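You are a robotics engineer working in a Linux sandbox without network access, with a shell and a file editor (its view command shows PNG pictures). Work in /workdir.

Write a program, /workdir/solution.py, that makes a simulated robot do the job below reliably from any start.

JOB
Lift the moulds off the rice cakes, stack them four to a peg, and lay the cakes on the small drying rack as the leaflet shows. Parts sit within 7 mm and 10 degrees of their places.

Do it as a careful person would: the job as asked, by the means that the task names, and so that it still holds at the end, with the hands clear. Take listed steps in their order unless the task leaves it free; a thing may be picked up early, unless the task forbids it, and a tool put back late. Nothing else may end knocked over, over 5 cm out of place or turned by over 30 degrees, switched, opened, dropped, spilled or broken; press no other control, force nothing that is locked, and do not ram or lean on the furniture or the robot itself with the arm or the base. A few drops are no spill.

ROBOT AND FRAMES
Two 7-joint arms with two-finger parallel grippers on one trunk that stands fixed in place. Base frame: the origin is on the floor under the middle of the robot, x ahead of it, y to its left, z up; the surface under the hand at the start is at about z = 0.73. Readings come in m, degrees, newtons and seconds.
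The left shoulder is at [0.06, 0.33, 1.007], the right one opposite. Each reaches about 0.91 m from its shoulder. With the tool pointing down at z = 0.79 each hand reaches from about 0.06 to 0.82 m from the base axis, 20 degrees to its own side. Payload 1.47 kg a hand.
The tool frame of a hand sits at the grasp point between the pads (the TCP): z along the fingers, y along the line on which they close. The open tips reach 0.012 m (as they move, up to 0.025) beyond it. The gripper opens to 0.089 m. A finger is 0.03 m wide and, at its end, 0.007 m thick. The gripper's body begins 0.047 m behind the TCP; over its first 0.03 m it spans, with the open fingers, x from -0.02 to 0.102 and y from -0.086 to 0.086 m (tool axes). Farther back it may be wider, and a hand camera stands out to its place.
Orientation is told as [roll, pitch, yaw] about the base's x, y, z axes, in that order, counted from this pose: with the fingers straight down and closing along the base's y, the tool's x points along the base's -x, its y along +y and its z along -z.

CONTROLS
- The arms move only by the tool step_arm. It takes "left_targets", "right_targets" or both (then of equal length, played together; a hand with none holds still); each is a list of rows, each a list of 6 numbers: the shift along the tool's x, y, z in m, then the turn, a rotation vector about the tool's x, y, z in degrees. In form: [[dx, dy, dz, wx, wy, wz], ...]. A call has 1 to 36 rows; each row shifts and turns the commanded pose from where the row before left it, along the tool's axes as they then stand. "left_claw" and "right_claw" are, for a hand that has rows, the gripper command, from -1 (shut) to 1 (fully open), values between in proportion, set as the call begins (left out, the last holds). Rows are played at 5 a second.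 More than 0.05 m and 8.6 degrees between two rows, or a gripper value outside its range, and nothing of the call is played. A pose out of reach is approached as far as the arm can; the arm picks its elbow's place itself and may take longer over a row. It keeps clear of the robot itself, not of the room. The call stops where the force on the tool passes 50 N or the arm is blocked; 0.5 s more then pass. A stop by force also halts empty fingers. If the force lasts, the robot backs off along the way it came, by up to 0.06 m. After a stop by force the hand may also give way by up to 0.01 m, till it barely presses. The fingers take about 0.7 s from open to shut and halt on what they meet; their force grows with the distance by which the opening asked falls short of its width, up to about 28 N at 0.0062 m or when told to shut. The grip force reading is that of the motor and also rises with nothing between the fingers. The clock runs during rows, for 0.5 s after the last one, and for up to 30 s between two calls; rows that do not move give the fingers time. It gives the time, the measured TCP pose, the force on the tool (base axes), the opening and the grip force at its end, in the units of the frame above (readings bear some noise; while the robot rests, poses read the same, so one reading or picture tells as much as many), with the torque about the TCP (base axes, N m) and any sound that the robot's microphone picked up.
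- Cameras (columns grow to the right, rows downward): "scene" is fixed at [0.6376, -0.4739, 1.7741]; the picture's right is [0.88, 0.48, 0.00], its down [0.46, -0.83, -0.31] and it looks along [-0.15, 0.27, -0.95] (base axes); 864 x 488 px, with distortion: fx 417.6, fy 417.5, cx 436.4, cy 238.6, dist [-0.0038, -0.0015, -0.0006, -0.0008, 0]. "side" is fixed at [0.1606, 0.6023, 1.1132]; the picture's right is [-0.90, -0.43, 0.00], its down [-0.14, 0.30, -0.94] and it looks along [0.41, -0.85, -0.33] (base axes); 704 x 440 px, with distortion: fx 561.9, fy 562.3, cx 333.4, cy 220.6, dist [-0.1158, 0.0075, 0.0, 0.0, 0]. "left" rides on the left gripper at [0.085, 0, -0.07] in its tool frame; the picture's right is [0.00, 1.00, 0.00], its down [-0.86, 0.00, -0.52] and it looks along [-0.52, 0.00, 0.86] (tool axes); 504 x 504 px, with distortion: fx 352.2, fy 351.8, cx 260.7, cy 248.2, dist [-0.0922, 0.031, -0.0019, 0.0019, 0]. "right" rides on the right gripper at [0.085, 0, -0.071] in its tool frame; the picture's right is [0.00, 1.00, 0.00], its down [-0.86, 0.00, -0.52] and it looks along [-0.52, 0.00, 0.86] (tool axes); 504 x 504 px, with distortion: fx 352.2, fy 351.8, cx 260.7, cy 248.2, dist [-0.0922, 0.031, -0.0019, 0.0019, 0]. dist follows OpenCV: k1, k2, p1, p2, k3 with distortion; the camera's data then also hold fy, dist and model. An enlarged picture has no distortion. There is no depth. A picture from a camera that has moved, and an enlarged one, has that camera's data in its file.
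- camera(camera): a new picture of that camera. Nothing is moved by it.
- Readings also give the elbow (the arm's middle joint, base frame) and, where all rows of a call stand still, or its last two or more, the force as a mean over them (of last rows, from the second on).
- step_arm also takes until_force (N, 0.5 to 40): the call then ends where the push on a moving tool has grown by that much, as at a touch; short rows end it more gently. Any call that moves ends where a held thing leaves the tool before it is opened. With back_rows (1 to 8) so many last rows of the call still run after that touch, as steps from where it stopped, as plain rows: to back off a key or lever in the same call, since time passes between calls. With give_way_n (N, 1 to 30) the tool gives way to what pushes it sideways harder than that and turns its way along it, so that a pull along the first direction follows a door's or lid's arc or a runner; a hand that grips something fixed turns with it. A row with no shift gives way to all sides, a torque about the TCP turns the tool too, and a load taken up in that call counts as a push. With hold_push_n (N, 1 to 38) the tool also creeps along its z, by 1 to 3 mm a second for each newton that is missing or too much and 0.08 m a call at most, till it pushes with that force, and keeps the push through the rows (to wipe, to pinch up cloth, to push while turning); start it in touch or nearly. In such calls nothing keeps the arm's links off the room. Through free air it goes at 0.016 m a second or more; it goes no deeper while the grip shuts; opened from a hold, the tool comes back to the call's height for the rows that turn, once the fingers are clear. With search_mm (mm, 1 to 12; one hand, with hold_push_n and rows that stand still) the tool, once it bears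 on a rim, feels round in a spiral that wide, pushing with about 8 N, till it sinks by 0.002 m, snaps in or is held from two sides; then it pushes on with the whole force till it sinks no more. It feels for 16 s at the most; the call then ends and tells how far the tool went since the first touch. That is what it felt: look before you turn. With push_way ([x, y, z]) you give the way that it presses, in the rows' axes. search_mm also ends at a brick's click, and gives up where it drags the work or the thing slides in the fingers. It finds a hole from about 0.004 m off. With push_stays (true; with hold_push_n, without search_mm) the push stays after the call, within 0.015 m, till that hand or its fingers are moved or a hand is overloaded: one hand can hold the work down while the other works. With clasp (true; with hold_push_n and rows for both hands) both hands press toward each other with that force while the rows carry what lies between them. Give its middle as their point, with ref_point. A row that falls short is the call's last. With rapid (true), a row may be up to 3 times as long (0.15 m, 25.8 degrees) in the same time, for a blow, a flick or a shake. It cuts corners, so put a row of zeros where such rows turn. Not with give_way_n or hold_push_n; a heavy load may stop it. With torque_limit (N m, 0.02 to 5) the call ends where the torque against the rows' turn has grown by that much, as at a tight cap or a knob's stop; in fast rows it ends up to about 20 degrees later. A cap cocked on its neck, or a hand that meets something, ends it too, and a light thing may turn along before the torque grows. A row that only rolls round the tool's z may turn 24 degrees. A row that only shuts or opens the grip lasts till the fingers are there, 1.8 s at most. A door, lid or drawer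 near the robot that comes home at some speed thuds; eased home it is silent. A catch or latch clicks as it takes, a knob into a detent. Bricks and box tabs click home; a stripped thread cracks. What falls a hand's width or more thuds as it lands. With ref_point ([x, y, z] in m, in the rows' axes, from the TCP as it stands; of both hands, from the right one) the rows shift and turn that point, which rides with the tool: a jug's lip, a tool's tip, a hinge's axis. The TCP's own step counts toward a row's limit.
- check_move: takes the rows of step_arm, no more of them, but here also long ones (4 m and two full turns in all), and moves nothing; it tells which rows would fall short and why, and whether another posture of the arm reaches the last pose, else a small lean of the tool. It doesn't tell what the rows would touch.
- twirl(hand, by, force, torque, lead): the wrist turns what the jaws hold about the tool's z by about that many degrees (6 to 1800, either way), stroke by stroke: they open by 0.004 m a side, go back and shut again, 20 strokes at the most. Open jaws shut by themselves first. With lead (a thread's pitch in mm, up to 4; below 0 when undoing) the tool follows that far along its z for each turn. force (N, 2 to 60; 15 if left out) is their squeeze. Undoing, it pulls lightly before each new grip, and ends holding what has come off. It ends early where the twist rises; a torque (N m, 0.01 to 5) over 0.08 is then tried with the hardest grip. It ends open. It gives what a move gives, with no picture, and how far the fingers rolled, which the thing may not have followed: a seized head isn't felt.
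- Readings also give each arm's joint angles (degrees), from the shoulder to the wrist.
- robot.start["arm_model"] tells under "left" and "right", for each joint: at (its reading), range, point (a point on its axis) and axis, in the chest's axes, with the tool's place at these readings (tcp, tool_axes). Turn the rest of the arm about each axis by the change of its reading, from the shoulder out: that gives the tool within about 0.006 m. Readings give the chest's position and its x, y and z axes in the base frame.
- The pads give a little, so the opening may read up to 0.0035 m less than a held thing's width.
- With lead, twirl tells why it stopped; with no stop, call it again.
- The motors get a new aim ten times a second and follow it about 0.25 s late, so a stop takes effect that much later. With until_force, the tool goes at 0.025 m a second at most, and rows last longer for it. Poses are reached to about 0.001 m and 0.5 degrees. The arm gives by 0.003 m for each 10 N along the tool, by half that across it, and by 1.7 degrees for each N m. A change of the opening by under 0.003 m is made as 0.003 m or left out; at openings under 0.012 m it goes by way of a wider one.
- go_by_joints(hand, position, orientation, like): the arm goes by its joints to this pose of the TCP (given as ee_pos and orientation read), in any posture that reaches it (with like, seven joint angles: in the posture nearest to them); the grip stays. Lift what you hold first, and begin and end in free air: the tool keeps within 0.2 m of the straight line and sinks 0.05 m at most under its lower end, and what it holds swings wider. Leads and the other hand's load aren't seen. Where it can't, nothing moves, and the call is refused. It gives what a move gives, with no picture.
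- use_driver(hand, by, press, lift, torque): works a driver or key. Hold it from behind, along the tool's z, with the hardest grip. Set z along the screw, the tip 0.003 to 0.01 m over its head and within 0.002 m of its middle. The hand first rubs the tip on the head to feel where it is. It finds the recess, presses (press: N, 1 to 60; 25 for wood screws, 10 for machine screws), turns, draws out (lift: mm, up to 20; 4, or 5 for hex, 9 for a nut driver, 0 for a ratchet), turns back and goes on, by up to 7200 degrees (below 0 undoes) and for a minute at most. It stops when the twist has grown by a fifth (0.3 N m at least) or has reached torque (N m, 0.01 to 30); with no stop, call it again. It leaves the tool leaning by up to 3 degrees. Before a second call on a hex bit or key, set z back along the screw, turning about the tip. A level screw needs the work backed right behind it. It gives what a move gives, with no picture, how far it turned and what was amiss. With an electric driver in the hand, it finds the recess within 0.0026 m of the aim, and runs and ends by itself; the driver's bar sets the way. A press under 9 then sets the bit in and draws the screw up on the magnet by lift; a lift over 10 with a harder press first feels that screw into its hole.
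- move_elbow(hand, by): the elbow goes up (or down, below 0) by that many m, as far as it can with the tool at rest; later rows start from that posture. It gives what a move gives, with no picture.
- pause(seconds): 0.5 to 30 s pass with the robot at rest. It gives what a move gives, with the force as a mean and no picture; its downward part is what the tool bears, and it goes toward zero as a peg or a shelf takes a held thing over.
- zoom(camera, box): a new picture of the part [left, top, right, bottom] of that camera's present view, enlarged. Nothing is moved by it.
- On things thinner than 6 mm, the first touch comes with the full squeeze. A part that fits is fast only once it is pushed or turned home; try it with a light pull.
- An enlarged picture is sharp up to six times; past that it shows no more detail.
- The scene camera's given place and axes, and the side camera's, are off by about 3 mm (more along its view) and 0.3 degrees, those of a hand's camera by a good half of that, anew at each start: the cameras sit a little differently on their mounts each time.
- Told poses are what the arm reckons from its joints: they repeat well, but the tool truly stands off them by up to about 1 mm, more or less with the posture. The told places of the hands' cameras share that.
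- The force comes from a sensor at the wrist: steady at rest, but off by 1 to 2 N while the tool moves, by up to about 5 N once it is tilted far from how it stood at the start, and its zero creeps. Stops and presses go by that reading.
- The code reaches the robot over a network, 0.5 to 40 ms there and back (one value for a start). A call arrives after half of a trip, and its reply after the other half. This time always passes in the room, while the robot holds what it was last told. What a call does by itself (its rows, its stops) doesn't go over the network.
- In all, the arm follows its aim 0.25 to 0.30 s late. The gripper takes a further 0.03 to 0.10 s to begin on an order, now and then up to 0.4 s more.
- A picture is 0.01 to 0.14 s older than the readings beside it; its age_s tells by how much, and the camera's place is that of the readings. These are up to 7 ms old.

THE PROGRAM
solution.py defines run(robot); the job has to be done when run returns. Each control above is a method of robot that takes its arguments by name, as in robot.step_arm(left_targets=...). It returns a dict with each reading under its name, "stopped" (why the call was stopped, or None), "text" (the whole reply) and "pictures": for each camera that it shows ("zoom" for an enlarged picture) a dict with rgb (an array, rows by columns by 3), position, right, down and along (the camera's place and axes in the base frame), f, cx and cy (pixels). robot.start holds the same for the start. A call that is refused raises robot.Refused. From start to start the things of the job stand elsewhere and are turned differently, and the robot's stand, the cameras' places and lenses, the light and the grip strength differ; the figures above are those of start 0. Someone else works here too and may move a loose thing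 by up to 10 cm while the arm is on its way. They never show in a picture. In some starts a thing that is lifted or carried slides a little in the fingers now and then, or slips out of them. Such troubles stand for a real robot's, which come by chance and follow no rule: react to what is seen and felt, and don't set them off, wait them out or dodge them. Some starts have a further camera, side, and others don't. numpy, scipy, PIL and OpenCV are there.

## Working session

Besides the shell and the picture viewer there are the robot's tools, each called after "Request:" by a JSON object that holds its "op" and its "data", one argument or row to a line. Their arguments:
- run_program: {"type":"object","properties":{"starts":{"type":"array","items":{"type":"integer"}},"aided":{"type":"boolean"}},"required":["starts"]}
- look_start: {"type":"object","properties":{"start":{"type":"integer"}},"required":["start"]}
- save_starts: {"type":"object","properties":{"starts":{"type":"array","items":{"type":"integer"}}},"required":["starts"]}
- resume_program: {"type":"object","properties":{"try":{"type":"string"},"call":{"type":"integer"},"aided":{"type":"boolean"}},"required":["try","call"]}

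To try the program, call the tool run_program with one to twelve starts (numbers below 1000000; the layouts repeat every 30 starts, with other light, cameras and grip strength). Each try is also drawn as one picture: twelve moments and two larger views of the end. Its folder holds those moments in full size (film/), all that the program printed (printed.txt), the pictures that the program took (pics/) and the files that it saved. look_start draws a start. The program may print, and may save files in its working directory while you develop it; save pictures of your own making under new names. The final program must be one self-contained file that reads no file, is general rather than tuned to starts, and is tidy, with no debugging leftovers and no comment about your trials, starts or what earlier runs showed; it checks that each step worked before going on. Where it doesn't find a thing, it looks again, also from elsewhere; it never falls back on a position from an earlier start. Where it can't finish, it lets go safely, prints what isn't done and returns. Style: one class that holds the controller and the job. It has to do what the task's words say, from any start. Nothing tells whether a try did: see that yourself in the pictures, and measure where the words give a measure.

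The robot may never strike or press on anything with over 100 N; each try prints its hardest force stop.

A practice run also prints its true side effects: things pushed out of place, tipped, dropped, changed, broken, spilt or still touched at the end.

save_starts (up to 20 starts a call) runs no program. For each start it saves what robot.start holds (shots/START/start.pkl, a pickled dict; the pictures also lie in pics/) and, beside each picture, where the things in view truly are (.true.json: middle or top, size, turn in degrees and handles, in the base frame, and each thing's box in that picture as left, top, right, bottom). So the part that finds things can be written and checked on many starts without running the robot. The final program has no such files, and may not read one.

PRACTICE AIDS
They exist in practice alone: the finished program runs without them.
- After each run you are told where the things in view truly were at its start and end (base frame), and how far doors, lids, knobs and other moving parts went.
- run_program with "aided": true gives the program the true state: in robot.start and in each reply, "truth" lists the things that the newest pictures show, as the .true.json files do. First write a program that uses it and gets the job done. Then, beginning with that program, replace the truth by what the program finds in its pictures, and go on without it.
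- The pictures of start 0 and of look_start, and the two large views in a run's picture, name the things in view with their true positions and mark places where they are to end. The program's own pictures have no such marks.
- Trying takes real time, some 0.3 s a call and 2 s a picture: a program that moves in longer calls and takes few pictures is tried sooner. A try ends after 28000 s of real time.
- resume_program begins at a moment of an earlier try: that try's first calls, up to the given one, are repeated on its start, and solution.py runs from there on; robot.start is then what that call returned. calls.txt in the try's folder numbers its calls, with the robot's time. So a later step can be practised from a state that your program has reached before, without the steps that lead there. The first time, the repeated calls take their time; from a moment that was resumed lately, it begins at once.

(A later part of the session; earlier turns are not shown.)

```bash
cd /workdir; for s in 0 7 2; do echo == $s; grep -v '^  mv' runs/008_start$s/printed.txt | cut -c1-230 | grep -v '^\[' ; grep '^  mv' runs/008_start$s/printed.txt | grep -E 'reach|stop|left the|force|block|sound' | cut -c1-400; done
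```

```text
== 0
       [ 0.0017,  1.    ,  0.0017],
       [-0.    ,  0.0017, -1.    ]])}, {'name': 'right', 'shoulder': array([ 0.0599, -0.33  ,  1.0068]), 'stretch': np.float64(0.6488416601559562), 'hand_length': np.float64(0.24678728), 'wrist_offset': np.float64(0.07603813799799
       [-0.,  1., -0.],
       [-0.,  0., -1.]])}]
PLAN namespace(kind='mould', place=array([ 0.608, -0.526]), base=0.003) right 0.18 [  0.608   -0.526    0.7572 235.323    0.    ] [  0.536   -0.11     0.7842 234.8011   0.    ] [0.0117 0.0145] 1.31
PLAN namespace(kind='mould', place=array([0.56, 0.07]), base=0.003) right 0.07 [  0.56     0.07     0.7572 241.1542   0.    ] [  0.536   -0.25     0.7842 242.0384   0.    ] [0.0115 0.0145] 1.12
   RESULT deep ring mould [ 0. -0.] [0.749, 0.764] 0
PLAN namespace(kind='mould', place=array([ 0.618, -0.441]), base=0.003) right 0.07 [  0.618   -0.441    0.7572 236.2513   0.    ] [  0.536   -0.11     0.7842 234.8011   0.    ] [0.0113 0.0145] 0.88
   RESULT deep ring mould [ 1. -1.] [0.764, 0.779] 0
PLAN namespace(kind='mould', place=array([0.563, 0.156]), base=0.003) right 0.65 [  0.5616   0.1543   0.7591 231.5095   8.    ] [  0.5347  -0.2518   0.7861 234.5384   8.    ] [0.0098 0.0145] 0.7
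   RESULT deep ring mould [ 0. -0.] [0.764, 0.779] 0
   RESULT deep ring mould [ 0. -0.] [0.749, 0.764] 0
PLAN namespace(kind='mould', place=array([ 0.7033, -0.452 ]), base=0.003) right 2.2 [  0.7003  -0.4547   0.7603 221.7654  15.    ] [  0.5329  -0.2526   0.7873 219.5384  15.    ] [0.0085 0.0145] 0.53
   RESULT deep ring mould [ 0. -0.] [0.764, 0.779] 0
   RESULT deep ring mould [ 0. -0.] [0.749, 0.764] 0
PLAN namespace(kind='mould', place=array([0.646, 0.067]), base=0.003) right 2.96 [  0.6433   0.0639   0.7603 229.1121  15.    ] [  0.5332  -0.113    0.7873 227.3011  15.    ] [0.0071 0.0145] 0.39
   RESULT deep ring mould [-0. -0.] [0.779, 0.794] 0
   RESULT deep ring mould [ 1. -1.] [0.764, 0.779] 0
PLAN namespace(kind='mould', place=array([ 0.6933, -0.537 ]), base=0.003) right 2.95 [  0.6906  -0.534    0.7603 131.9043  15.    ] [  0.5334  -0.2469   0.7873 129.5384  15.    ] [0.0085 0.0145] 0.25
   RESULT deep ring mould [ 0. -0.] [0.764, 0.779] 0
   RESULT deep ring mould [ 0. -0.] [0.749, 0.764] 0
PLAN namespace(kind='mould', place=array([0.649, 0.152]), base=0.003) left 2.34 [  0.646    0.1492   0.7603 223.1875  15.    ] [  0.5329  -0.1126   0.7873 219.7566  15.    ] [0.0092 0.0145] 0.12
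   RESULT deep ring mould [-0. -0.] [0.794, 0.809] 0
   RESULT deep ring mould [-0. -1.] [0.779, 0.794] 0
   RESULT deep ring mould [ 1. -1.] [0.764, 0.779] 0
PLAN namespace(kind='black', place=array([ 0.608, -0.526]), base=0.003) right 1.24 [  0.6064  -0.5241   0.7614 130.323    8.    ] [  0.6091  -0.1442   0.7724 161.0408   8.    ] [0.0089 0.0106] 0.52
   RESULT black rice cake [1.  1.5] [0.744, 0.762] 0
PLAN namespace(kind='black', place=array([ 0.7033, -0.452 ]), base=0.003) right 3.07 [  0.7012  -0.4534   0.7614 214.2654   8.    ] [  0.6093  -0.2161   0.7724 206.7766   8.    ] [0.0084 0.0063] 0.41
PLAN namespace(kind='black', place=array([0.563, 0.156]), base=0.003) right 5.13 [  0.5589   0.1537   0.7626 209.0095  15.    ] [  0.6076  -0.078    0.7736 212.2679  15.    ] [0.0091 0.0055] 0.25
   RESULT black rice cake [ 0.5 -0.5] [0.744, 0.762] 0
PLAN namespace(kind='black', place=array([0.646, 0.067]), base=0.003) right 5.38 [  0.6445   0.0626   0.7626 251.6121  15.    ] [  0.6142  -0.2883   0.7736 304.7155  15.    ] [0.0085 0.0061] 0.12
   RESULT black rice cake [0.5 2.5] [0.744, 0.762] 0
PLAN namespace(kind='pink', place=array([0.474, 0.073]), base=0.003) right 0.88 [  0.4755   0.071    0.7614 306.7217   8.    ] [  0.6821  -0.1469   0.7724 309.0992   8.    ] [0.008  0.0087] 0.48
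SLIP? clock: 278.2
left_ee_pos: [0.3304, 0.4128, 0.9995]
left_orientation: [0.0, 0.0, -140.3]
left_wrist_force: [0.3, -0.4, 0.0]
left_torque: [0.06, 0.05, -0.01]
left_grip_width: 0.0659
left_grasp_force: 0.1
left_joint angles: [29.4, -49.4, -34.4, 143.8, -25.7, 81.0, 49.4]
left_elbow: [-0.0938, 0.4511, 1.231]
right_ee_pos: [0.4744, 0.0696, 0.803]
right_orientation: [0.1, 8.0, -53.2]
right_wrist_force: [0.6, 0.2, 0.2]
right_torque: [-0.04, 0.1, 0.01]
right_grip_width: 0.0448
right_grasp_force: 0.2
right_joint angles: [-8.8, 54.0, 63.2, 100.1, -47.0, 57.9, -57.0]
right_elbow: [0.3149, -0.322, 1.1601]
right joints allow a turn about the tool's z of: [290.0, -130.0]
chest position: [-0.0001, -0.0001, 1.0068]
chest axes: [[1.0, 0.0, 0.0], [0.0, 1.0, 0.0001], [0.0, -0.0001, 1.0]]
stopped in row 2 (right hand): the held thing left the tool; the commanded pose is now the measured one
PLAN namespace(kind='pink', place=array([ 0.533, -0.43 ]), base=0.003) right 1.65 [  0.5309  -0.4314   0.7614 213.065    8.    ] [  0.6784  -0.2164   0.7724 212.9981   8.    ] [0.0079 0.0152] 0.37
   RESULT pink rice cake [0.  0.5] [0.744, 0.762] 0
PLAN namespace(kind='pink', place=array([ 0.6933, -0.537 ]), base=0.003) right 1.82 [  0.6914  -0.5386   0.7614 221.9043   8.    ] [  0.6786  -0.1466   0.7724 219.0992   8.    ] [0.0076 0.0092] 0.27
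PLAN namespace(kind='pink', place=array([0.649, 0.152]), base=0.003) right 3.65 [  0.6454   0.149    0.7626 219.2899  15.    ] [  0.6772  -0.0788   0.7736 224.7979  15.    ] [0.0116 0.0078] 0.18
   RESULT pink rice cake [ 1.5 -1.5] [0.744, 0.762] 0
PLAN namespace(kind='white', place=array([ 0.618, -0.441]), base=0.003) right 1.29 [  0.6159  -0.4424   0.7614 213.7513   8.    ] [  0.7476  -0.1456   0.7724 195.0068   8.    ] [0.0087 0.01  ] 0.44
   RESULT white rice cake [1. 0.] [0.744, 0.762] 0
PLAN namespace(kind='white', place=array([0.56, 0.07]), base=0.003) right 3.55 [  0.5562   0.0728   0.7626 143.6542  15.    ] [  0.7462  -0.2123   0.7736 144.461   15.    ] [0.0098 0.0069] 0.31
   RESULT white rice cake [0. 0.] [0.744, 0.762] 0
PLAN namespace(kind='white', place=array([ 0.522, -0.515]), base=0.003) right 4.18 [  0.5183  -0.5122   0.7626 143.1815  15.    ] [  0.7461  -0.2819   0.7736 146.2722  15.    ] [0.0088 0.0061] 0.21
   RESULT white rice cake [-1.5 -2. ] [0.744, 0.762] 0
PLAN namespace(kind='white', place=array([0.477, 0.159]), base=0.003) right 4.69 [  0.4732   0.1564   0.7626 214.537   15.    ] [  0.7462  -0.0782   0.7736 215.2433  15.    ] [0.0098 0.0061] 0.11
   RESULT white rice cake [0.5 0. ] [0.744, 0.762] 0
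  mv r t=47.0 rt=6.3 n=19 [  0.536   -0.11     0.7722 234.8011   0.    ] err [0.5 0.1 3. ] 0.2 F[0.1, 0.0, 0.7] w0.058 g19.5 J[-30.8, 50.2, 63.3, 111.6, -55.6, 56.1, 5.7] el[0.29, -0.4132, 1.176] rel210 stopped in row 19 (right hand): the force on the tool changed by as much as was asked; the commanded pose now lies on the row's line, as far along as the tool got 
  mv r t=67.8 rt=6.2 n=19 [  0.536   -0.25     0.7722 242.0384   0.    ] err [0.2 1.  3.1] 0.3 F[0.5, 0.3, 0.1] w0.0575 g16.9 J[-53.4, 47.4, 67.7, 121.1, -57.6, 54.1, -14.1] el[0.236, -0.4851, 1.1909] rel232 stopped in row 19 (right hand): the force on the tool changed by as much as was asked; the commanded pose now lies on the row's line, as far along as the tool got 
  mv r t=87.5 rt=7.4 n=16 [  0.536   -0.11     0.7872 234.8011   0.    ] err [ 0.3 -0.   0.8] 0.3 F[0.5, 0.1, 0.9] w0.0575 g16.4 J[-31.7, 48.7, 64.5, 111.9, -53.9, 56.6, 4.3] el[0.2849, -0.4129, 1.1831] rel210 stopped in row 16 (right hand): the force on the tool changed by as much as was asked; the commanded pose now lies on the row's line, as far along as the tool got 
  mv r t=107.9 rt=5.8 n=16 [  0.5347  -0.2518   0.7891 234.5384   8.    ] err [-0.3 -0.5  0. ] 0.2 F[0.2, 0.1, 0.4] w0.0588 g16.6 J[-62.1, 46.5, 71.2, 126.8, -57.2, 45.2, -9.2] el[0.2088, -0.5051, 1.197] rel225 stopped in row 16 (right hand): the force on the tool changed by as much as was asked; the commanded pose now lies on the row's line, as far along as the tool got 
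  mv r t=125.6 rt=3.5 n=12 [  0.5329  -0.2526   0.8053 219.5384  15.    ] err [-0.1  0.2  1.7] 0.3 F[0.1, 0.1, 0.7] w0.0588 g18.9 J[-67.7, 40.3, 72.5, 133.1, -57.1, 33.6, 5.6] el[0.1829, -0.4971, 1.22] rel210 stopped in row 12 (right hand): the force on the tool changed by as much as was asked; the commanded pose now lies on the row's line, as far along as the tool got 
  mv r t=162.7 rt=4.6 n=9 [  0.5334  -0.2469   0.8203 129.5384  15.    ] err [-0.7  0.5  1.4] 0.1 F[-0.1, -0.1, 0.8] w0.058 g16.5 J[-37.1, 19.2, 52.2, 129.0, -46.1, 41.3, 99.2] el[0.186, -0.3729, 1.273] rel120 stopped in row 9 (right hand): the force on the tool changed by as much as was asked; the commanded pose now lies on the row's line, as far along as the tool got 
  mv l t=183.9 rt=4.4 n=9 [  0.5329  -0.1126   0.8203 219.7566  15.    ] err [-1.  -0.1 -0.1] 0.2 F[-0.6, -0.1, -0.2] w0.0588 g16.4 J[56.4, 43.8, -12.2, 80.3, -7.9, 56.2, 91.8] el[0.202, 0.1359, 1.1831] rel263 stopped in row 9 (left hand): the force on the tool changed by as much as was asked; the commanded pose now lies on the row's line, as far along as the tool got 
  mv r t=278.2 rt=1.3 n=14 [  0.6821  -0.1469   0.86   309.0992   8.    ] err [-207.7  216.5  -57. ] 2.3 F[0.6, 0.2, 0.2] w0.0448 g0.2 J[-8.8, 54.0, 63.2, 100.1, -47.0, 57.9, -57.0] el[0.3149, -0.322, 1.1601] rel293 stopped in row 2 (right hand): the held thing left the tool; the commanded pose is now the measured one 
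  mv r t=311.5 rt=1.9 n=1 [  0.6914  -0.5386   0.7614 221.9043   8.    ] err [-0.6 -0.1 -0.6] 0.2 F[-0.1, -0.1, 0.0] w0.0461 g3.4 J[-52.0, 62.1, 48.0, 77.2, -41.8, 55.6, -42.1] el[0.26, -0.523, 1.1131] rel240 stopped in row 1 (right hand): the held thing left the tool; the commanded pose is now the measured one 
  mv r t=331.7 rt=1.8 n=1 [  0.6454   0.149    0.7626 219.2899  15.    ] err [-1.5 -0.3 -1. ] 0.3 F[0.3, 0.2, -0.2] w0.0461 g1.1 J[18.7, 71.4, 42.8, 55.1, -49.8, 53.1, 19.5] el[0.3231, -0.2029, 1.0639] rel180 stopped in row 1 (right hand): the held thing left the tool; the commanded pose is now the measured one 
  mv r t=390.4 rt=2.0 n=1 [  0.5183  -0.5122   0.7626 143.1815  15.    ] err [-1.3  1.1 -0.2] 0.4 F[0.1, 0.2, 0.0] w0.0463 g4.0 J[-46.5, 22.0, 21.3, 133.8, -44.6, 14.4, 51.5] el[0.1809, -0.4289, 1.2599] rel165 stopped in row 1 (right hand): the held thing left the tool; the commanded pose is now the measured one 
== 7
       [-0.    ,  1.    , -0.0017],
       [ 0.    , -0.0017, -1.    ]])}, {'name': 'right', 'shoulder': array([ 0.0602, -0.3299,  1.0072]), 'stretch': np.float64(0.6487847460556), 'hand_length': np.float64(0.24671147999999998), 'wrist_offset': np.float64(0.07606928
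       [-0.    ,  1.    , -0.0017],
       [ 0.    , -0.0017, -1.    ]])}]
PLAN namespace(kind='mould', place=array([ 0.563, -0.538]), base=0.003) right 0.25 [  0.563   -0.538    0.7572 240.0162   0.    ] [  0.6426  -0.2852   0.7842 236.89     0.    ] [0.0097 0.0145] 1.34
PLAN namespace(kind='mould', place=array([ 0.562, -0.452]), base=0.003) right 0.07 [  0.562   -0.452    0.7572 241.3243   0.    ] [  0.504   -0.3047   0.7842 243.2536   0.    ] [0.0104 0.0145] 1.14
   RESULT deep ring mould [0.0361 0.3266] [0.749, 0.764] 0
PLAN namespace(kind='mould', place=array([ 0.648, -0.451]), base=0.003) right 2.23 [  0.6453  -0.454    0.7603 228.3585  15.    ] [  0.64    -0.2883   0.7873 229.39    15.    ] [0.0084 0.0145] 0.88
PLAN namespace(kind='mould', place=array([0.725, 0.136]), base=0.003) left 6.26 [  0.7222   0.1389   0.7603 133.7239  15.    ] [  0.5012  -0.3017   0.7873 132.4587  15.    ] [0.0085 0.0145] 0.67
   RESULT deep ring mould [1.0263 0.1874] [0.764, 0.779] 0
   RESULT deep ring mould [0.0361 0.3266] [0.749, 0.764] 0
PLAN namespace(kind='mould', place=array([0.639, 0.141]), base=0.003) right 2.4 [  0.6366   0.1377   0.7603 234.1311  15.    ] [  0.6404  -0.2886   0.7873 236.89    15.    ] [0.0097 0.0145] 0.53
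   RESULT deep ring mould [-0.3946 -0.1337] [0.779, 0.794] 0
PLAN namespace(kind='mould', place=array([0.644, 0.227]), base=0.003) left 5.21 [  0.6421   0.2306   0.7603 117.4847  15.    ] [  0.5021  -0.3011   0.7873 117.4587  15.    ] [0.0105 0.0145] 0.37
   RESULT deep ring mould [0.0361 0.3266] [0.779, 0.794] 0
   RESULT deep ring mould [1.0263 0.1874] [0.764, 0.779] 0
   RESULT deep ring mould [0.0361 0.3266] [0.749, 0.764] 0
PLAN namespace(kind='mould', place=array([ 0.649, -0.537]), base=0.003) right 2.91 [  0.646   -0.5343   0.7603 138.1214  15.    ] [  0.6395  -0.2825   0.7873 139.39    15.    ] [0.0085 0.0145] 0.23
   RESULT deep ring mould [-0.3946 -0.1337] [0.779, 0.794] 0
PLAN namespace(kind='mould', place=array([0.73 , 0.222]), base=0.003) left 6.47 [  0.7276   0.2253   0.7603 125.832   15.    ] [  0.5017  -0.3013   0.7873 124.9587  15.    ] [0.0066 0.0145] 0.11
   RESULT deep ring mould [0.0361 0.3266] [0.779, 0.794] 0
   RESULT deep ring mould [1.0263 0.1874] [0.764, 0.779] 0
   RESULT deep ring mould [0.0361 0.3266] [0.749, 0.764] 0
PLAN namespace(kind='black', place=array([ 0.563, -0.538]), base=0.003) right 0.9 [  0.5612  -0.5362   0.7614 135.0162   8.    ] [  0.5963  -0.2131   0.7724 117.0417   8.    ] [0.0096 0.0095] 0.45
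   RESULT black rice cake [ 0.4156 -0.3545] [0.744, 0.762] 0
PLAN namespace(kind='black', place=array([ 0.648, -0.451]), base=0.003) right 4.25 [  0.6449  -0.4475   0.7626 130.8585  15.    ] [  0.6632  -0.2021   0.7736 131.588   15.    ] [0.0088 0.0061] 0.35
SLIP? clock: 241.0
left_ee_pos: [0.3275, 0.4823, 1.0013]
left_orientation: [0.2, -0.3, 125.2]
left_wrist_force: [-0.4, -0.3, -0.1]
left_torque: [0.03, -0.07, 0.0]
left_grip_width: 0.066
left_grasp_force: 0.0
left_joint angles: [72.5, -92.3, -46.0, 133.3, -58.0, 122.5, -20.4]
left_elbow: [0.008, 0.6218, 1.031]
right_ee_pos: [0.6432, -0.4463, 0.8385]
right_orientation: [-0.2, 14.9, 130.9]
right_wrist_force: [0.1, -0.5, 0.5]
right_torque: [0.09, 0.04, 0.0]
right_grip_width: 0.0444
right_grasp_force: 0.1
right_joint angles: [-47.0, 33.7, 43.5, 106.3, -47.1, 45.3, 71.5]
right_elbow: [0.2191, -0.447, 1.2299]
right joints allow a turn about the tool's z of: [170.0, -260.0]
chest position: [0.0002, 0.0, 1.0072]
chest axes: [[1.0, 0.0, 0.0], [0.0, 1.0, 0.0001], [0.0, -0.0001, 1.0]]
stopped in row 3 (right hand): the held thing left the tool; the commanded pose is now the measured one
PLAN namespace(kind='black', place=array([0.725, 0.136]), base=0.003) left 3.92 [  0.7222   0.1398   0.7626 126.2239  15.    ] [  0.5251  -0.2215   0.7736 130.1287  15.    ] [0.0106 0.0063] 0.26
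PLAN namespace(kind='black', place=array([0.644, 0.227]), base=0.003) left 4.65 [ 0.646   0.2312  0.7626 64.9847 15.    ] [ 0.4613 -0.2305  0.7736 65.2467 15.    ] [0.0142 0.0061] 0.16
PLAN namespace(kind='pink', place=array([0.73 , 0.222]), base=0.003) left 1.43 [  0.7285   0.224    0.7614 125.832    8.    ] [  0.5171  -0.1547   0.7724 125.7748   8.    ] [0.0078 0.0204] 0.43
PLAN namespace(kind='pink', place=array([0.553, 0.146]), base=0.003) left 1.02 [  0.5512   0.1477   0.7614 137.0153   8.    ] [  0.586   -0.1453   0.7724 137.8827   8.    ] [0.008  0.0095] 0.31
   RESULT deep ring mould [  8.8087 -15.3399] [0.744, 0.759] 0
   RESULT black rice cake [  7.9576 -14.2105] [0.744, 0.762] 0
< truncated lines 135-187 >
...ght hand): the force on the tool changed by as much as was asked; the commanded pose now lies on the row's line, as far along as the tool got 
  mv l t=161.2 rt=4.4 n=12 [  0.5021  -0.3011   0.8053 117.4587  15.    ] err [-0.2  0.6 -0.4] 0.2 F[-0.1, -0.3, 0.8] w0.0584 g16.0 J[70.1, 70.4, -39.0, 45.9, 44.3, 59.0, -23.2] el[0.19, 0.0692, 1.0671] rel172 stopped in row 12 (left hand): the force on the tool changed by as much as was asked; the commanded pose now lies on the row's line, as far along as the tool got 
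  mv l t=204.4 rt=6.9 n=21 [  0.5017  -0.3013   0.86   124.9587  15.    ] err [ 69.5 167.6  -0.3] 0.5 F[-0.1, -0.9, 0.4] w0.0588 g17.1 J[175.2, -80.0, -90.5, 79.4, -85.2, 76.7, 20.3] el[0.352, 0.302, 1.057] rel180  [('left hand out of reach, approached as far as the arm can', 'row 15 (row 15: joint 1 at its end (1 is at the shoulder); short by 0.011 m and 0.0 degrees)')]
  mv l t=205.2 rt=1.7 n=36 [  0.5053  -0.2925   0.8224 124.9661  15.0263] err [ 66.5 159.1  38.2] 0.6 F[0.0, -0.1, 0.0] w0.0588 g16.5 J[175.2, -78.9, -91.8, 79.5, -84.0, 75.6, 20.2] el[0.3509, 0.3022, 1.0621] rel179  [('left hand out of reach, approached as far as the arm can', 'row 1 (row 1: joint 1 at its end (1 is at the shoulder); short by 0.005 m and 0.0 degrees)')]
  mv r t=241.0 rt=2.0 n=13 [  0.6632  -0.2021   0.86   131.588   15.    ] err [ -20.  -244.2  -21.5] 0.7 F[0.1, -0.5, 0.5] w0.0444 g0.1 J[-47.0, 33.7, 43.5, 106.3, -47.1, 45.3, 71.5] el[0.2191, -0.447, 1.2299] rel120 stopped in row 3 (right hand): the held thing left the tool; the commanded pose is now the measured one 
  mv l t=260.5 rt=5.1 n=17 [  0.5251  -0.2215   0.86   130.1287  15.    ] err [50.1 92.5 -1.2] 1.0 F[-0.1, -0.5, 0.4] w0.0456 g1.2 J[175.4, -78.8, -91.8, 79.1, -84.8, 76.8, 24.1] el[0.351, 0.3009, 1.062] rel180  [('left hand out of reach, approached as far as the arm can', 'row 13 (row 13: joint 1 at its end (1 is at the shoulder); short by 0.013 m and 0.0 degrees)')]
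  mv l t=261.3 rt=1.6 n=29 [  0.5251  -0.2215   0.7741 130.1287  15.    ] err [49.8 92.4 84. ] 1.1 F[-0.1, -0.4, -0.1] w0.0456 g1.5 J[175.3, -78.9, -91.8, 79.2, -84.9, 76.6, 24.1] el[0.351, 0.3009, 1.062] rel180  [('left hand out of reach, approached as far as the arm can', 'row 1 (row 1: joint 1 at its end (1 is at the shoulder); short by 0.004 m and 0.0 degrees)')]
  mv l t=276.5 rt=5.5 n=19 [ 0.4613 -0.2305  0.86   65.2467 15.    ] err [34.6 84.8  0.4] 0.3 F[-0.3, 0.1, -0.5] w0.0452 g1.9 J[175.3, -79.3, -90.3, 81.5, -70.2, 79.2, -38.4] el[0.3511, 0.3012, 1.0609] rel120  [('left hand out of reach, approached as far as the arm can', 'row 16 (row 16: joint 1 at its end (1 is at the shoulder); short by 0.038 m and 0.0 degrees)')]
  mv l t=277.4 rt=1.4 n=27 [ 0.4613 -0.2305  0.7741 65.2467 15.    ] err [34.4 85.  84.9] 0.3 F[-0.6, 0.0, -0.5] w0.0452 g1.5 J[175.3, -79.4, -90.4, 81.6, -70.3, 79.1, -38.4] el[0.3509, 0.3009, 1.06] rel120  [('left hand out of reach, approached as far as the arm can', 'row 1 (row 1: joint 1 at its end (1 is at the shoulder); short by 0.004 m and 0.0 degrees)')]
  mv l t=293.5 rt=5.9 n=18 [  0.5171  -0.1547   0.86   125.7748   8.    ] err [22.4 39.6 -0.3] 0.4 F[-0.5, -0.3, 0.4] w0.0456 g1.5 J[175.4, -76.1, -92.2, 81.0, -78.6, 82.7, 22.2] el[0.348, 0.3011, 1.076] rel172  [('left hand out of reach, approached as far as the arm can', 'row 16 (row 16: joint 1 at its end (1 is at the shoulder); short by 0.031 m and 0.0 degrees)')]
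  mv l t=294.5 rt=1.5 n=21 [  0.5171  -0.1547   0.7729 125.7748   8.    ] err [23.1 39.9 82.9] 0.8 F[-0.1, -0.2, 0.3] w0.0456 g1.5 J[175.2, -76.0, -92.7, 81.8, -79.3, 82.0, 23.2] el[0.3478, 0.3021, 1.0751] rel172  [('left hand out of reach, approached as far as the arm can', 'row 2 (row 2: joint 1 at its end (1 is at the shoulder); short by 0.006 m and 0.0 degrees)')]
  mv l t=303.8 rt=4.1 n=21 [  0.5512   0.1477   0.7614 137.0153   8.    ] err [-0.7  0.3 11.3] 0.3 F[-0.5, -0.2, 0.4] w0.0644 g0.1 J[130.1, -79.8, -95.4, 116.7, -86.6, 73.5, 23.8] el[0.2859, 0.5169, 1.0539] rel157 stopped in row 20 (left hand): the force on the tool changed by as much as was asked; the commanded pose now lies on the row's line, as far along as the tool got 
  mv l t=307.8 rt=3.8 n=14 [  0.586   -0.1453   0.86   137.8827   8.    ] err [-6.3 52.1 -0.7] 0.2 F[-0.4, 0.1, 0.4] w0.0452 g0.0 J[175.3, -78.1, -90.9, 76.0, -82.1, 85.1, 29.3] el[0.3501, 0.3011, 1.0668] rel180  [('left hand out of reach, approached as far as the arm can', 'row 12 (row 12: joint 1 at its end (1 is at the shoulder); short by 0.037 m and 0.0 degrees)')]
  mv l t=308.6 rt=0.9 n=22 [  0.586   -0.1453   0.7729 137.8827   8.    ] err [-6.4 50.7 85.5] 0.2 F[-0.6, 0.0, 0.6] w0.0452 g0.1 J[175.6, -78.2, -91.0, 75.8, -82.2, 85.0, 29.3] el[0.35, 0.3001, 1.0661] rel180  [('left hand out of reach, approached as far as the arm can', 'row 1 (row 1: joint 1 at its end (1 is at the shoulder); short by 0.003 m and 0.0 degrees)')]
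  mv r t=332.5 rt=6.4 n=19 [  0.6543  -0.1365   0.7729 160.3956   8.    ] err [-1.8  1.3  0.7] 0.3 F[0.0, 0.0, 0.8] w0.0452 g1.4 J[-13.3, 48.6, 41.2, 93.1, -47.1, 49.7, 67.1] el[0.3069, -0.353, 1.171] rel142 stopped in row 19 (right hand): the force on the tool changed by as much as was asked; the commanded pose now lies on the row's line, as far along as the tool got 
  mv r t=345.9 rt=1.9 n=14 [  0.4534  -0.1692   0.86   142.7729 -15.    ] err [  27.  -286.9  -21.3] 1.7 F[0.2, 0.4, -0.7] w0.046 g0.1 J[-68.7, 23.4, 53.3, 118.9, -14.6, 61.9, 32.2] el[0.152, -0.4499, 1.2631] rel121 stopped in row 3 (right hand): the held thing left the tool; the commanded pose is now the measured one 
  mv r t=379.5 rt=1.6 n=13 [  0.507   -0.0921   0.86   245.843   15.    ] err [128.9 229.2 -72.9] 19.3 F[0.1, -0.5, 0.3] w0.0452 g0.0 J[11.1, 69.7, 52.5, 62.1, -56.2, 55.4, 14.6] el[0.332, -0.2339, 1.079] rel218 stopped in row 2 (right hand): the held thing left the tool; the commanded pose is now the measured one 
  mv r t=401.9 rt=6.8 n=19 [  0.507   -0.0921   0.7741 245.843   15.    ] err [ 0.2 -0.1 19.1] 0.7 F[0.1, 0.0, 0.5] w0.0456 g1.2 J[-43.1, 46.0, 68.1, 126.7, -58.7, 35.6, -3.1] el[0.257, -0.4478, 1.196] rel218 stopped in row 16 (right hand): the force on the tool changed by as much as was asked; the commanded pose now lies on the row's line, as far along as the tool got 
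== 2
       [-0.,  1., -0.],
       [-0.,  0., -1.]])}, {'name': 'right', 'shoulder': array([ 0.06  , -0.3299,  1.007 ]), 'stretch': np.float64(0.6487170124542014), 'hand_length': np.float64(0.24668360999999997), 'wrist_offset': np.float64(0.07643786075870979
       [ 0.    ,  1.    , -0.0017],
       [-0.0017, -0.0017, -1.    ]])}]
PLAN namespace(kind='mould', place=array([ 0.53 , -0.589]), base=0.003) right 0.7 [  0.53    -0.589    0.7572 241.1331   0.    ] [  0.6522  -0.2727   0.7842 223.0209   0.    ] [0.0101 0.0145] 1.26
PLAN namespace(kind='mould', place=array([0.51 , 0.083]), base=0.003) right 0.86 [  0.51     0.083    0.7572 312.5381   0.    ] [  0.6595  -0.1329   0.7842 318.1946   0.    ] [0.009  0.0145] 1.11
   RESULT deep ring mould [1.12   0.5466] [0.749, 0.764] 0
PLAN namespace(kind='mould', place=array([0.496, 0.168]), base=0.003) right 0.2 [  0.496    0.168    0.7572 311.2921   0.    ] [  0.6595  -0.1329   0.7842 318.1946   0.    ] [0.0088 0.0145] 0.83
   RESULT deep ring mould [0.1214 0.4943] [0.764, 0.779] 0
   RESULT deep ring mould [0.1214 0.4943] [0.749, 0.764] 0
PLAN namespace(kind='mould', place=array([ 0.53 , -0.503]), base=0.003) right 1.13 [  0.53    -0.503    0.7572 242.2814   0.    ] [  0.6522  -0.2727   0.7842 223.0209   0.    ] [0.0107 0.0145] 0.69
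   RESULT deep ring mould [ 0.3482 -0.1677] [0.764, 0.779] 0
PLAN namespace(kind='mould', place=array([ 0.616, -0.502]), base=0.003) right 2.02 [  0.613   -0.5048   0.7603 222.8008  15.    ] [  0.6492  -0.2754   0.7873 223.0209  15.    ] [0.0088 0.0145] 0.52
   RESULT deep ring mould [ 0.3482 -0.1677] [0.764, 0.779] 0
PLAN namespace(kind='mould', place=array([0.581, 0.182]), base=0.003) right 2.23 [  0.5785   0.1788   0.7603 231.9952  15.    ] [  0.6568  -0.1359   0.7873 228.1946  15.    ] [0.0086 0.0145] 0.38
   RESULT deep ring mould [0.1214 0.4943] [0.764, 0.779] 0
   RESULT deep ring mould [0.1214 0.4943] [0.749, 0.764] 0
   RESULT deep ring mould [-0.8249 -0.5567] [0.779, 0.794] 0
PLAN namespace(kind='mould', place=array([0.595, 0.097]), base=0.003) right 2.75 [  0.5917   0.0994   0.7603 143.5879  15.    ] [  0.6562  -0.1306   0.7873 145.6946  15.    ] [0.0092 0.0145] 0.25
   RESULT deep ring mould [0.1214 0.4943] [0.764, 0.779] 0
   RESULT deep ring mould [0.1214 0.4943] [0.749, 0.764] 0
   RESULT deep ring mould [-0.8249 -0.5567] [0.779, 0.794] 0
   RESULT deep ring mould [ 0.1737 -0.5044] [0.794, 0.809] 0
PLAN namespace(kind='mould', place=array([ 0.616, -0.588]), base=0.003) right 2.12 [  0.6132  -0.585    0.7603 132.5986  15.    ] [  0.6494  -0.2697   0.7873 133.0209  15.    ] [0.009  0.0145] 0.12
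   RESULT deep ring mould [ 0.3482 -0.1677] [0.764, 0.779] 0
PLAN namespace(kind='black', place=array([0.496, 0.168]), base=0.003) right 0.5 [  0.496    0.168    0.7595 131.2921   0.    ] [  0.5786  -0.2338   0.7705 160.5023   0.    ] [0.011  0.0112] 0.5
   RESULT black rice cake [ 0.2745 -0.6074] [0.744, 0.762] 0
PLAN namespace(kind='black', place=array([ 0.53 , -0.589]), base=0.003) right 2.74 [  0.5262  -0.5862   0.7626 143.6331  15.    ] [  0.5785  -0.1612   0.7736 145.1367  15.    ] [0.0103 0.0075] 0.36
   RESULT black rice cake [1.0551 1.7732] [0.744, 0.762] 0
PLAN namespace(kind='black', place=array([0.595, 0.097]), base=0.003) right 4.16 [  0.5912   0.0998   0.7626 143.5879  15.    ] [  0.5711  -0.3005   0.7736 145.4721  15.    ] [0.0121 0.0061] 0.27
   RESULT black rice cake [-0.1107 -0.9908] [0.744, 0.762] 0
PLAN namespace(kind='black', place=array([ 0.616, -0.502]), base=0.003) right 4.34 [  0.6133  -0.4982   0.7626 125.3008  15.    ] [  0.5835  -0.0905   0.7736 121.6177  15.    ] [0.0089 0.0061] 0.13
PLAN namespace(kind='pink', place=array([ 0.616, -0.588]), base=0.003) right 0.67 [  0.6143  -0.5862   0.7614 132.5986   8.    ] [  0.508   -0.2283   0.7724 132.5066   8.    ] [0.0093 0.0113] 0.49
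PLAN namespace(kind='pink', place=array([ 0.444, -0.504]), base=0.003) right 1.55 [  0.4422  -0.5057   0.7614 223.1112   8.    ] [  0.5115  -0.162    0.7724 223.0162   8.    ] [0.008  0.0106] 0.36
   RESULT pink rice cake [ 0.7764 -0.3389] [0.744, 0.762] 0
PLAN namespace(kind='pink', place=array([0.581, 0.182]), base=0.003) right 2.28 [  0.5777   0.1787   0.7626 224.4952  15.    ] [  0.5136  -0.094    0.7736 222.6138  15.    ] [0.01  0.008] 0.24
   RESULT pink rice cake [0.1107 0.9908] [0.744, 0.762] 0
PLAN namespace(kind='pink', place=array([0.426, 0.068]), base=0.003) right 3.37 [  0.426    0.068    0.7595 234.8912   0.    ] [  0.5061  -0.2996   0.7705 236.3921   0.    ] [0.0063 0.0066] 0.12
SLIP? clock: 334.6
left_ee_pos: [0.3298, 0.4257, 1.0001]
left_orientation: [-0.2, 0.0, -104.8]
left_wrist_force: [-0.5, 0.1, -0.4]
left_torque: [-0.02, -0.07, 0.02]
left_grip_width: 0.0888
left_grasp_force: 0.1
left_joint angles: [-3.7, -39.1, -12.5, 144.4, -8.2, 74.3, 64.0]
left_elbow: [-0.0859, 0.332, 1.2669]
right_ee_pos: [0.4306, 0.0455, 0.8587]
right_orientation: [0.0, 0.1, -125.0]
right_wrist_force: [-0.7, 0.0, -0.4]
right_torque: [0.02, -0.08, 0.01]
right_grip_width: 0.0448
right_grasp_force: 0.2
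right_joint angles: [9.5, 22.8, 39.2, 112.0, -18.3, 51.3, 3.0]
right_elbow: [0.2029, -0.272, 1.261]
right joints allow a turn about the tool's z of: [180.0, -200.0]
chest position: [-0.0001, 0.0001, 1.007]
chest axes: [[1.0, 0.0, 0.0001], [0.0, 1.0, 0.0], [-0.0001, 0.0, 1.0]]
stopped in row 6 (right hand): the held thing left the tool; the commanded pose is now the measured one
PLAN namespace(kind='white', place=array([ 0.53 , -0.503]), base=0.003) right 0.76 [  0.53    -0.503    0.7595 234.7814   0.    ] [  0.444   -0.1566   0.7705 189.2906   0.    ] [0.0095 0.0119] 0.44
   RESULT white rice cake [ 0.4454 -0.9523] [0.744, 0.762] 0
PLAN namespace(kind='white', place=array([0.51 , 0.083]), base=0.003) right 3.95 [  0.5136   0.08     0.7626 320.0381  15.    ] [  0.444   -0.2293   0.7736 322.7088  15.    ] [0.009  0.0074] 0.31
   RESULT white rice cake [ 0.5065 -0.2847] [0.744, 0.762] 0
PLAN namespace(kind='white', place=array([0.411, 0.153]), base=0.003) right 4.13 [  0.4148   0.1503   0.7626 323.9882  15.    ] [  0.4514  -0.0899   0.7736 324.5524  15.    ] [0.0118 0.0061] 0.21
   RESULT white rice cake [ 0.8306 -0.5689] [0.744, 0.762] 0
PLAN namespace(kind='white', place=array([ 0.444, -0.59 ]), base=0.003) right 6.0 [  0.4475  -0.5869   0.7626 220.8885 -15.    ] [  0.4401  -0.2928   0.7736 222.6557 -15.    ] [0.0114 0.0061] 0.11
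   RESULT white rice cake [ 1.1199 -0.6157] [0.744, 0.762] 0
  mv r t=46.5 rt=5.9 n=19 [  0.6522  -0.2727   0.7722 223.0209   0.    ] err [-0.2 -0.4  3.9] 0.3 F[-0.2, -0.3, 0.8] w0.0579 g16.4 J[-28.4, 47.1, 42.3, 94.7, -37.9, 53.6, -15.0] el[0.2889, -0.4141, 1.1779] rel218 stopped in row 19 (right hand): the force on the tool changed by as much as was asked; the commanded pose now lies on the row's line, as far along as the tool got 
  mv r t=67.7 rt=5.8 n=19 [  0.6595  -0.1329   0.7722 318.1946   0.    ] err [-0.1 -0.4  3.8] 0.2 F[0.1, -0.2, 0.3] w0.0589 g16.5 J[-18.8, 60.0, 54.5, 82.4, -51.5, 64.3, -93.6] el[0.3281, -0.3759, 1.1269] rel300 stopped in row 19 (right hand): the force on the tool changed by as much as was asked; the commanded pose now lies on the row's line, as far along as the tool got 
  mv r t=107.6 rt=6.4 n=16 [  0.6522  -0.2727   0.7872 223.0209   0.    ] err [-0.4 -0.4  0.9] 0.2 F[-0.2, -0.2, 0.7] w0.0579 g17.6 J[-29.9, 46.2, 44.1, 95.1, -38.1, 54.5, -14.7] el[0.284, -0.417, 1.1819] rel218 stopped in row 16 (right hand): the force on the tool changed by as much as was asked; the commanded pose now lies on the row's line, as far along as the tool got 
  mv r t=125.7 rt=3.8 n=12 [  0.6492  -0.2754   0.8053 223.0209  15.    ] err [ 0.4 -0.1  1.7] 0.2 F[0.1, 0.6, 0.7] w0.0579 g16.9 J[-40.8, 40.2, 47.9, 109.2, -33.1, 34.4, -19.9] el[0.249, -0.4421, 1.208] rel218 stopped in row 12 (right hand): the force on the tool changed by as much as was asked; the commanded pose now lies on the row's line, as far along as the tool got 
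  mv r t=145.9 rt=4.9 n=12 [  0.6568  -0.1359   0.8053 228.1946  15.    ] err [-0.3  0.1  1.8] 0.3 F[-0.3, 0.6, 0.6] w0.0579 g16.8 J[-22.9, 44.4, 45.2, 100.8, -35.3, 36.9, -11.5] el[0.2882, -0.386, 1.1898] rel210 stopped in row 12 (right hand): the force on the tool changed by as much as was asked; the commanded pose now lies on the row's line, as far along as the tool got 
  mv r t=334.6 rt=1.9 n=16 [  0.5061  -0.2996   0.86   236.3921   0.    ] err [-75.5 345.1  -1.3] 1.4 F[-0.7, 0.0, -0.4] w0.0448 g0.2 J[9.5, 22.8, 39.2, 112.0, -18.3, 51.3, 3.0] el[0.2029, -0.272, 1.261] rel232 stopped in row 6 (right hand): the held thing left the tool; the commanded pose is now the measured one 
```

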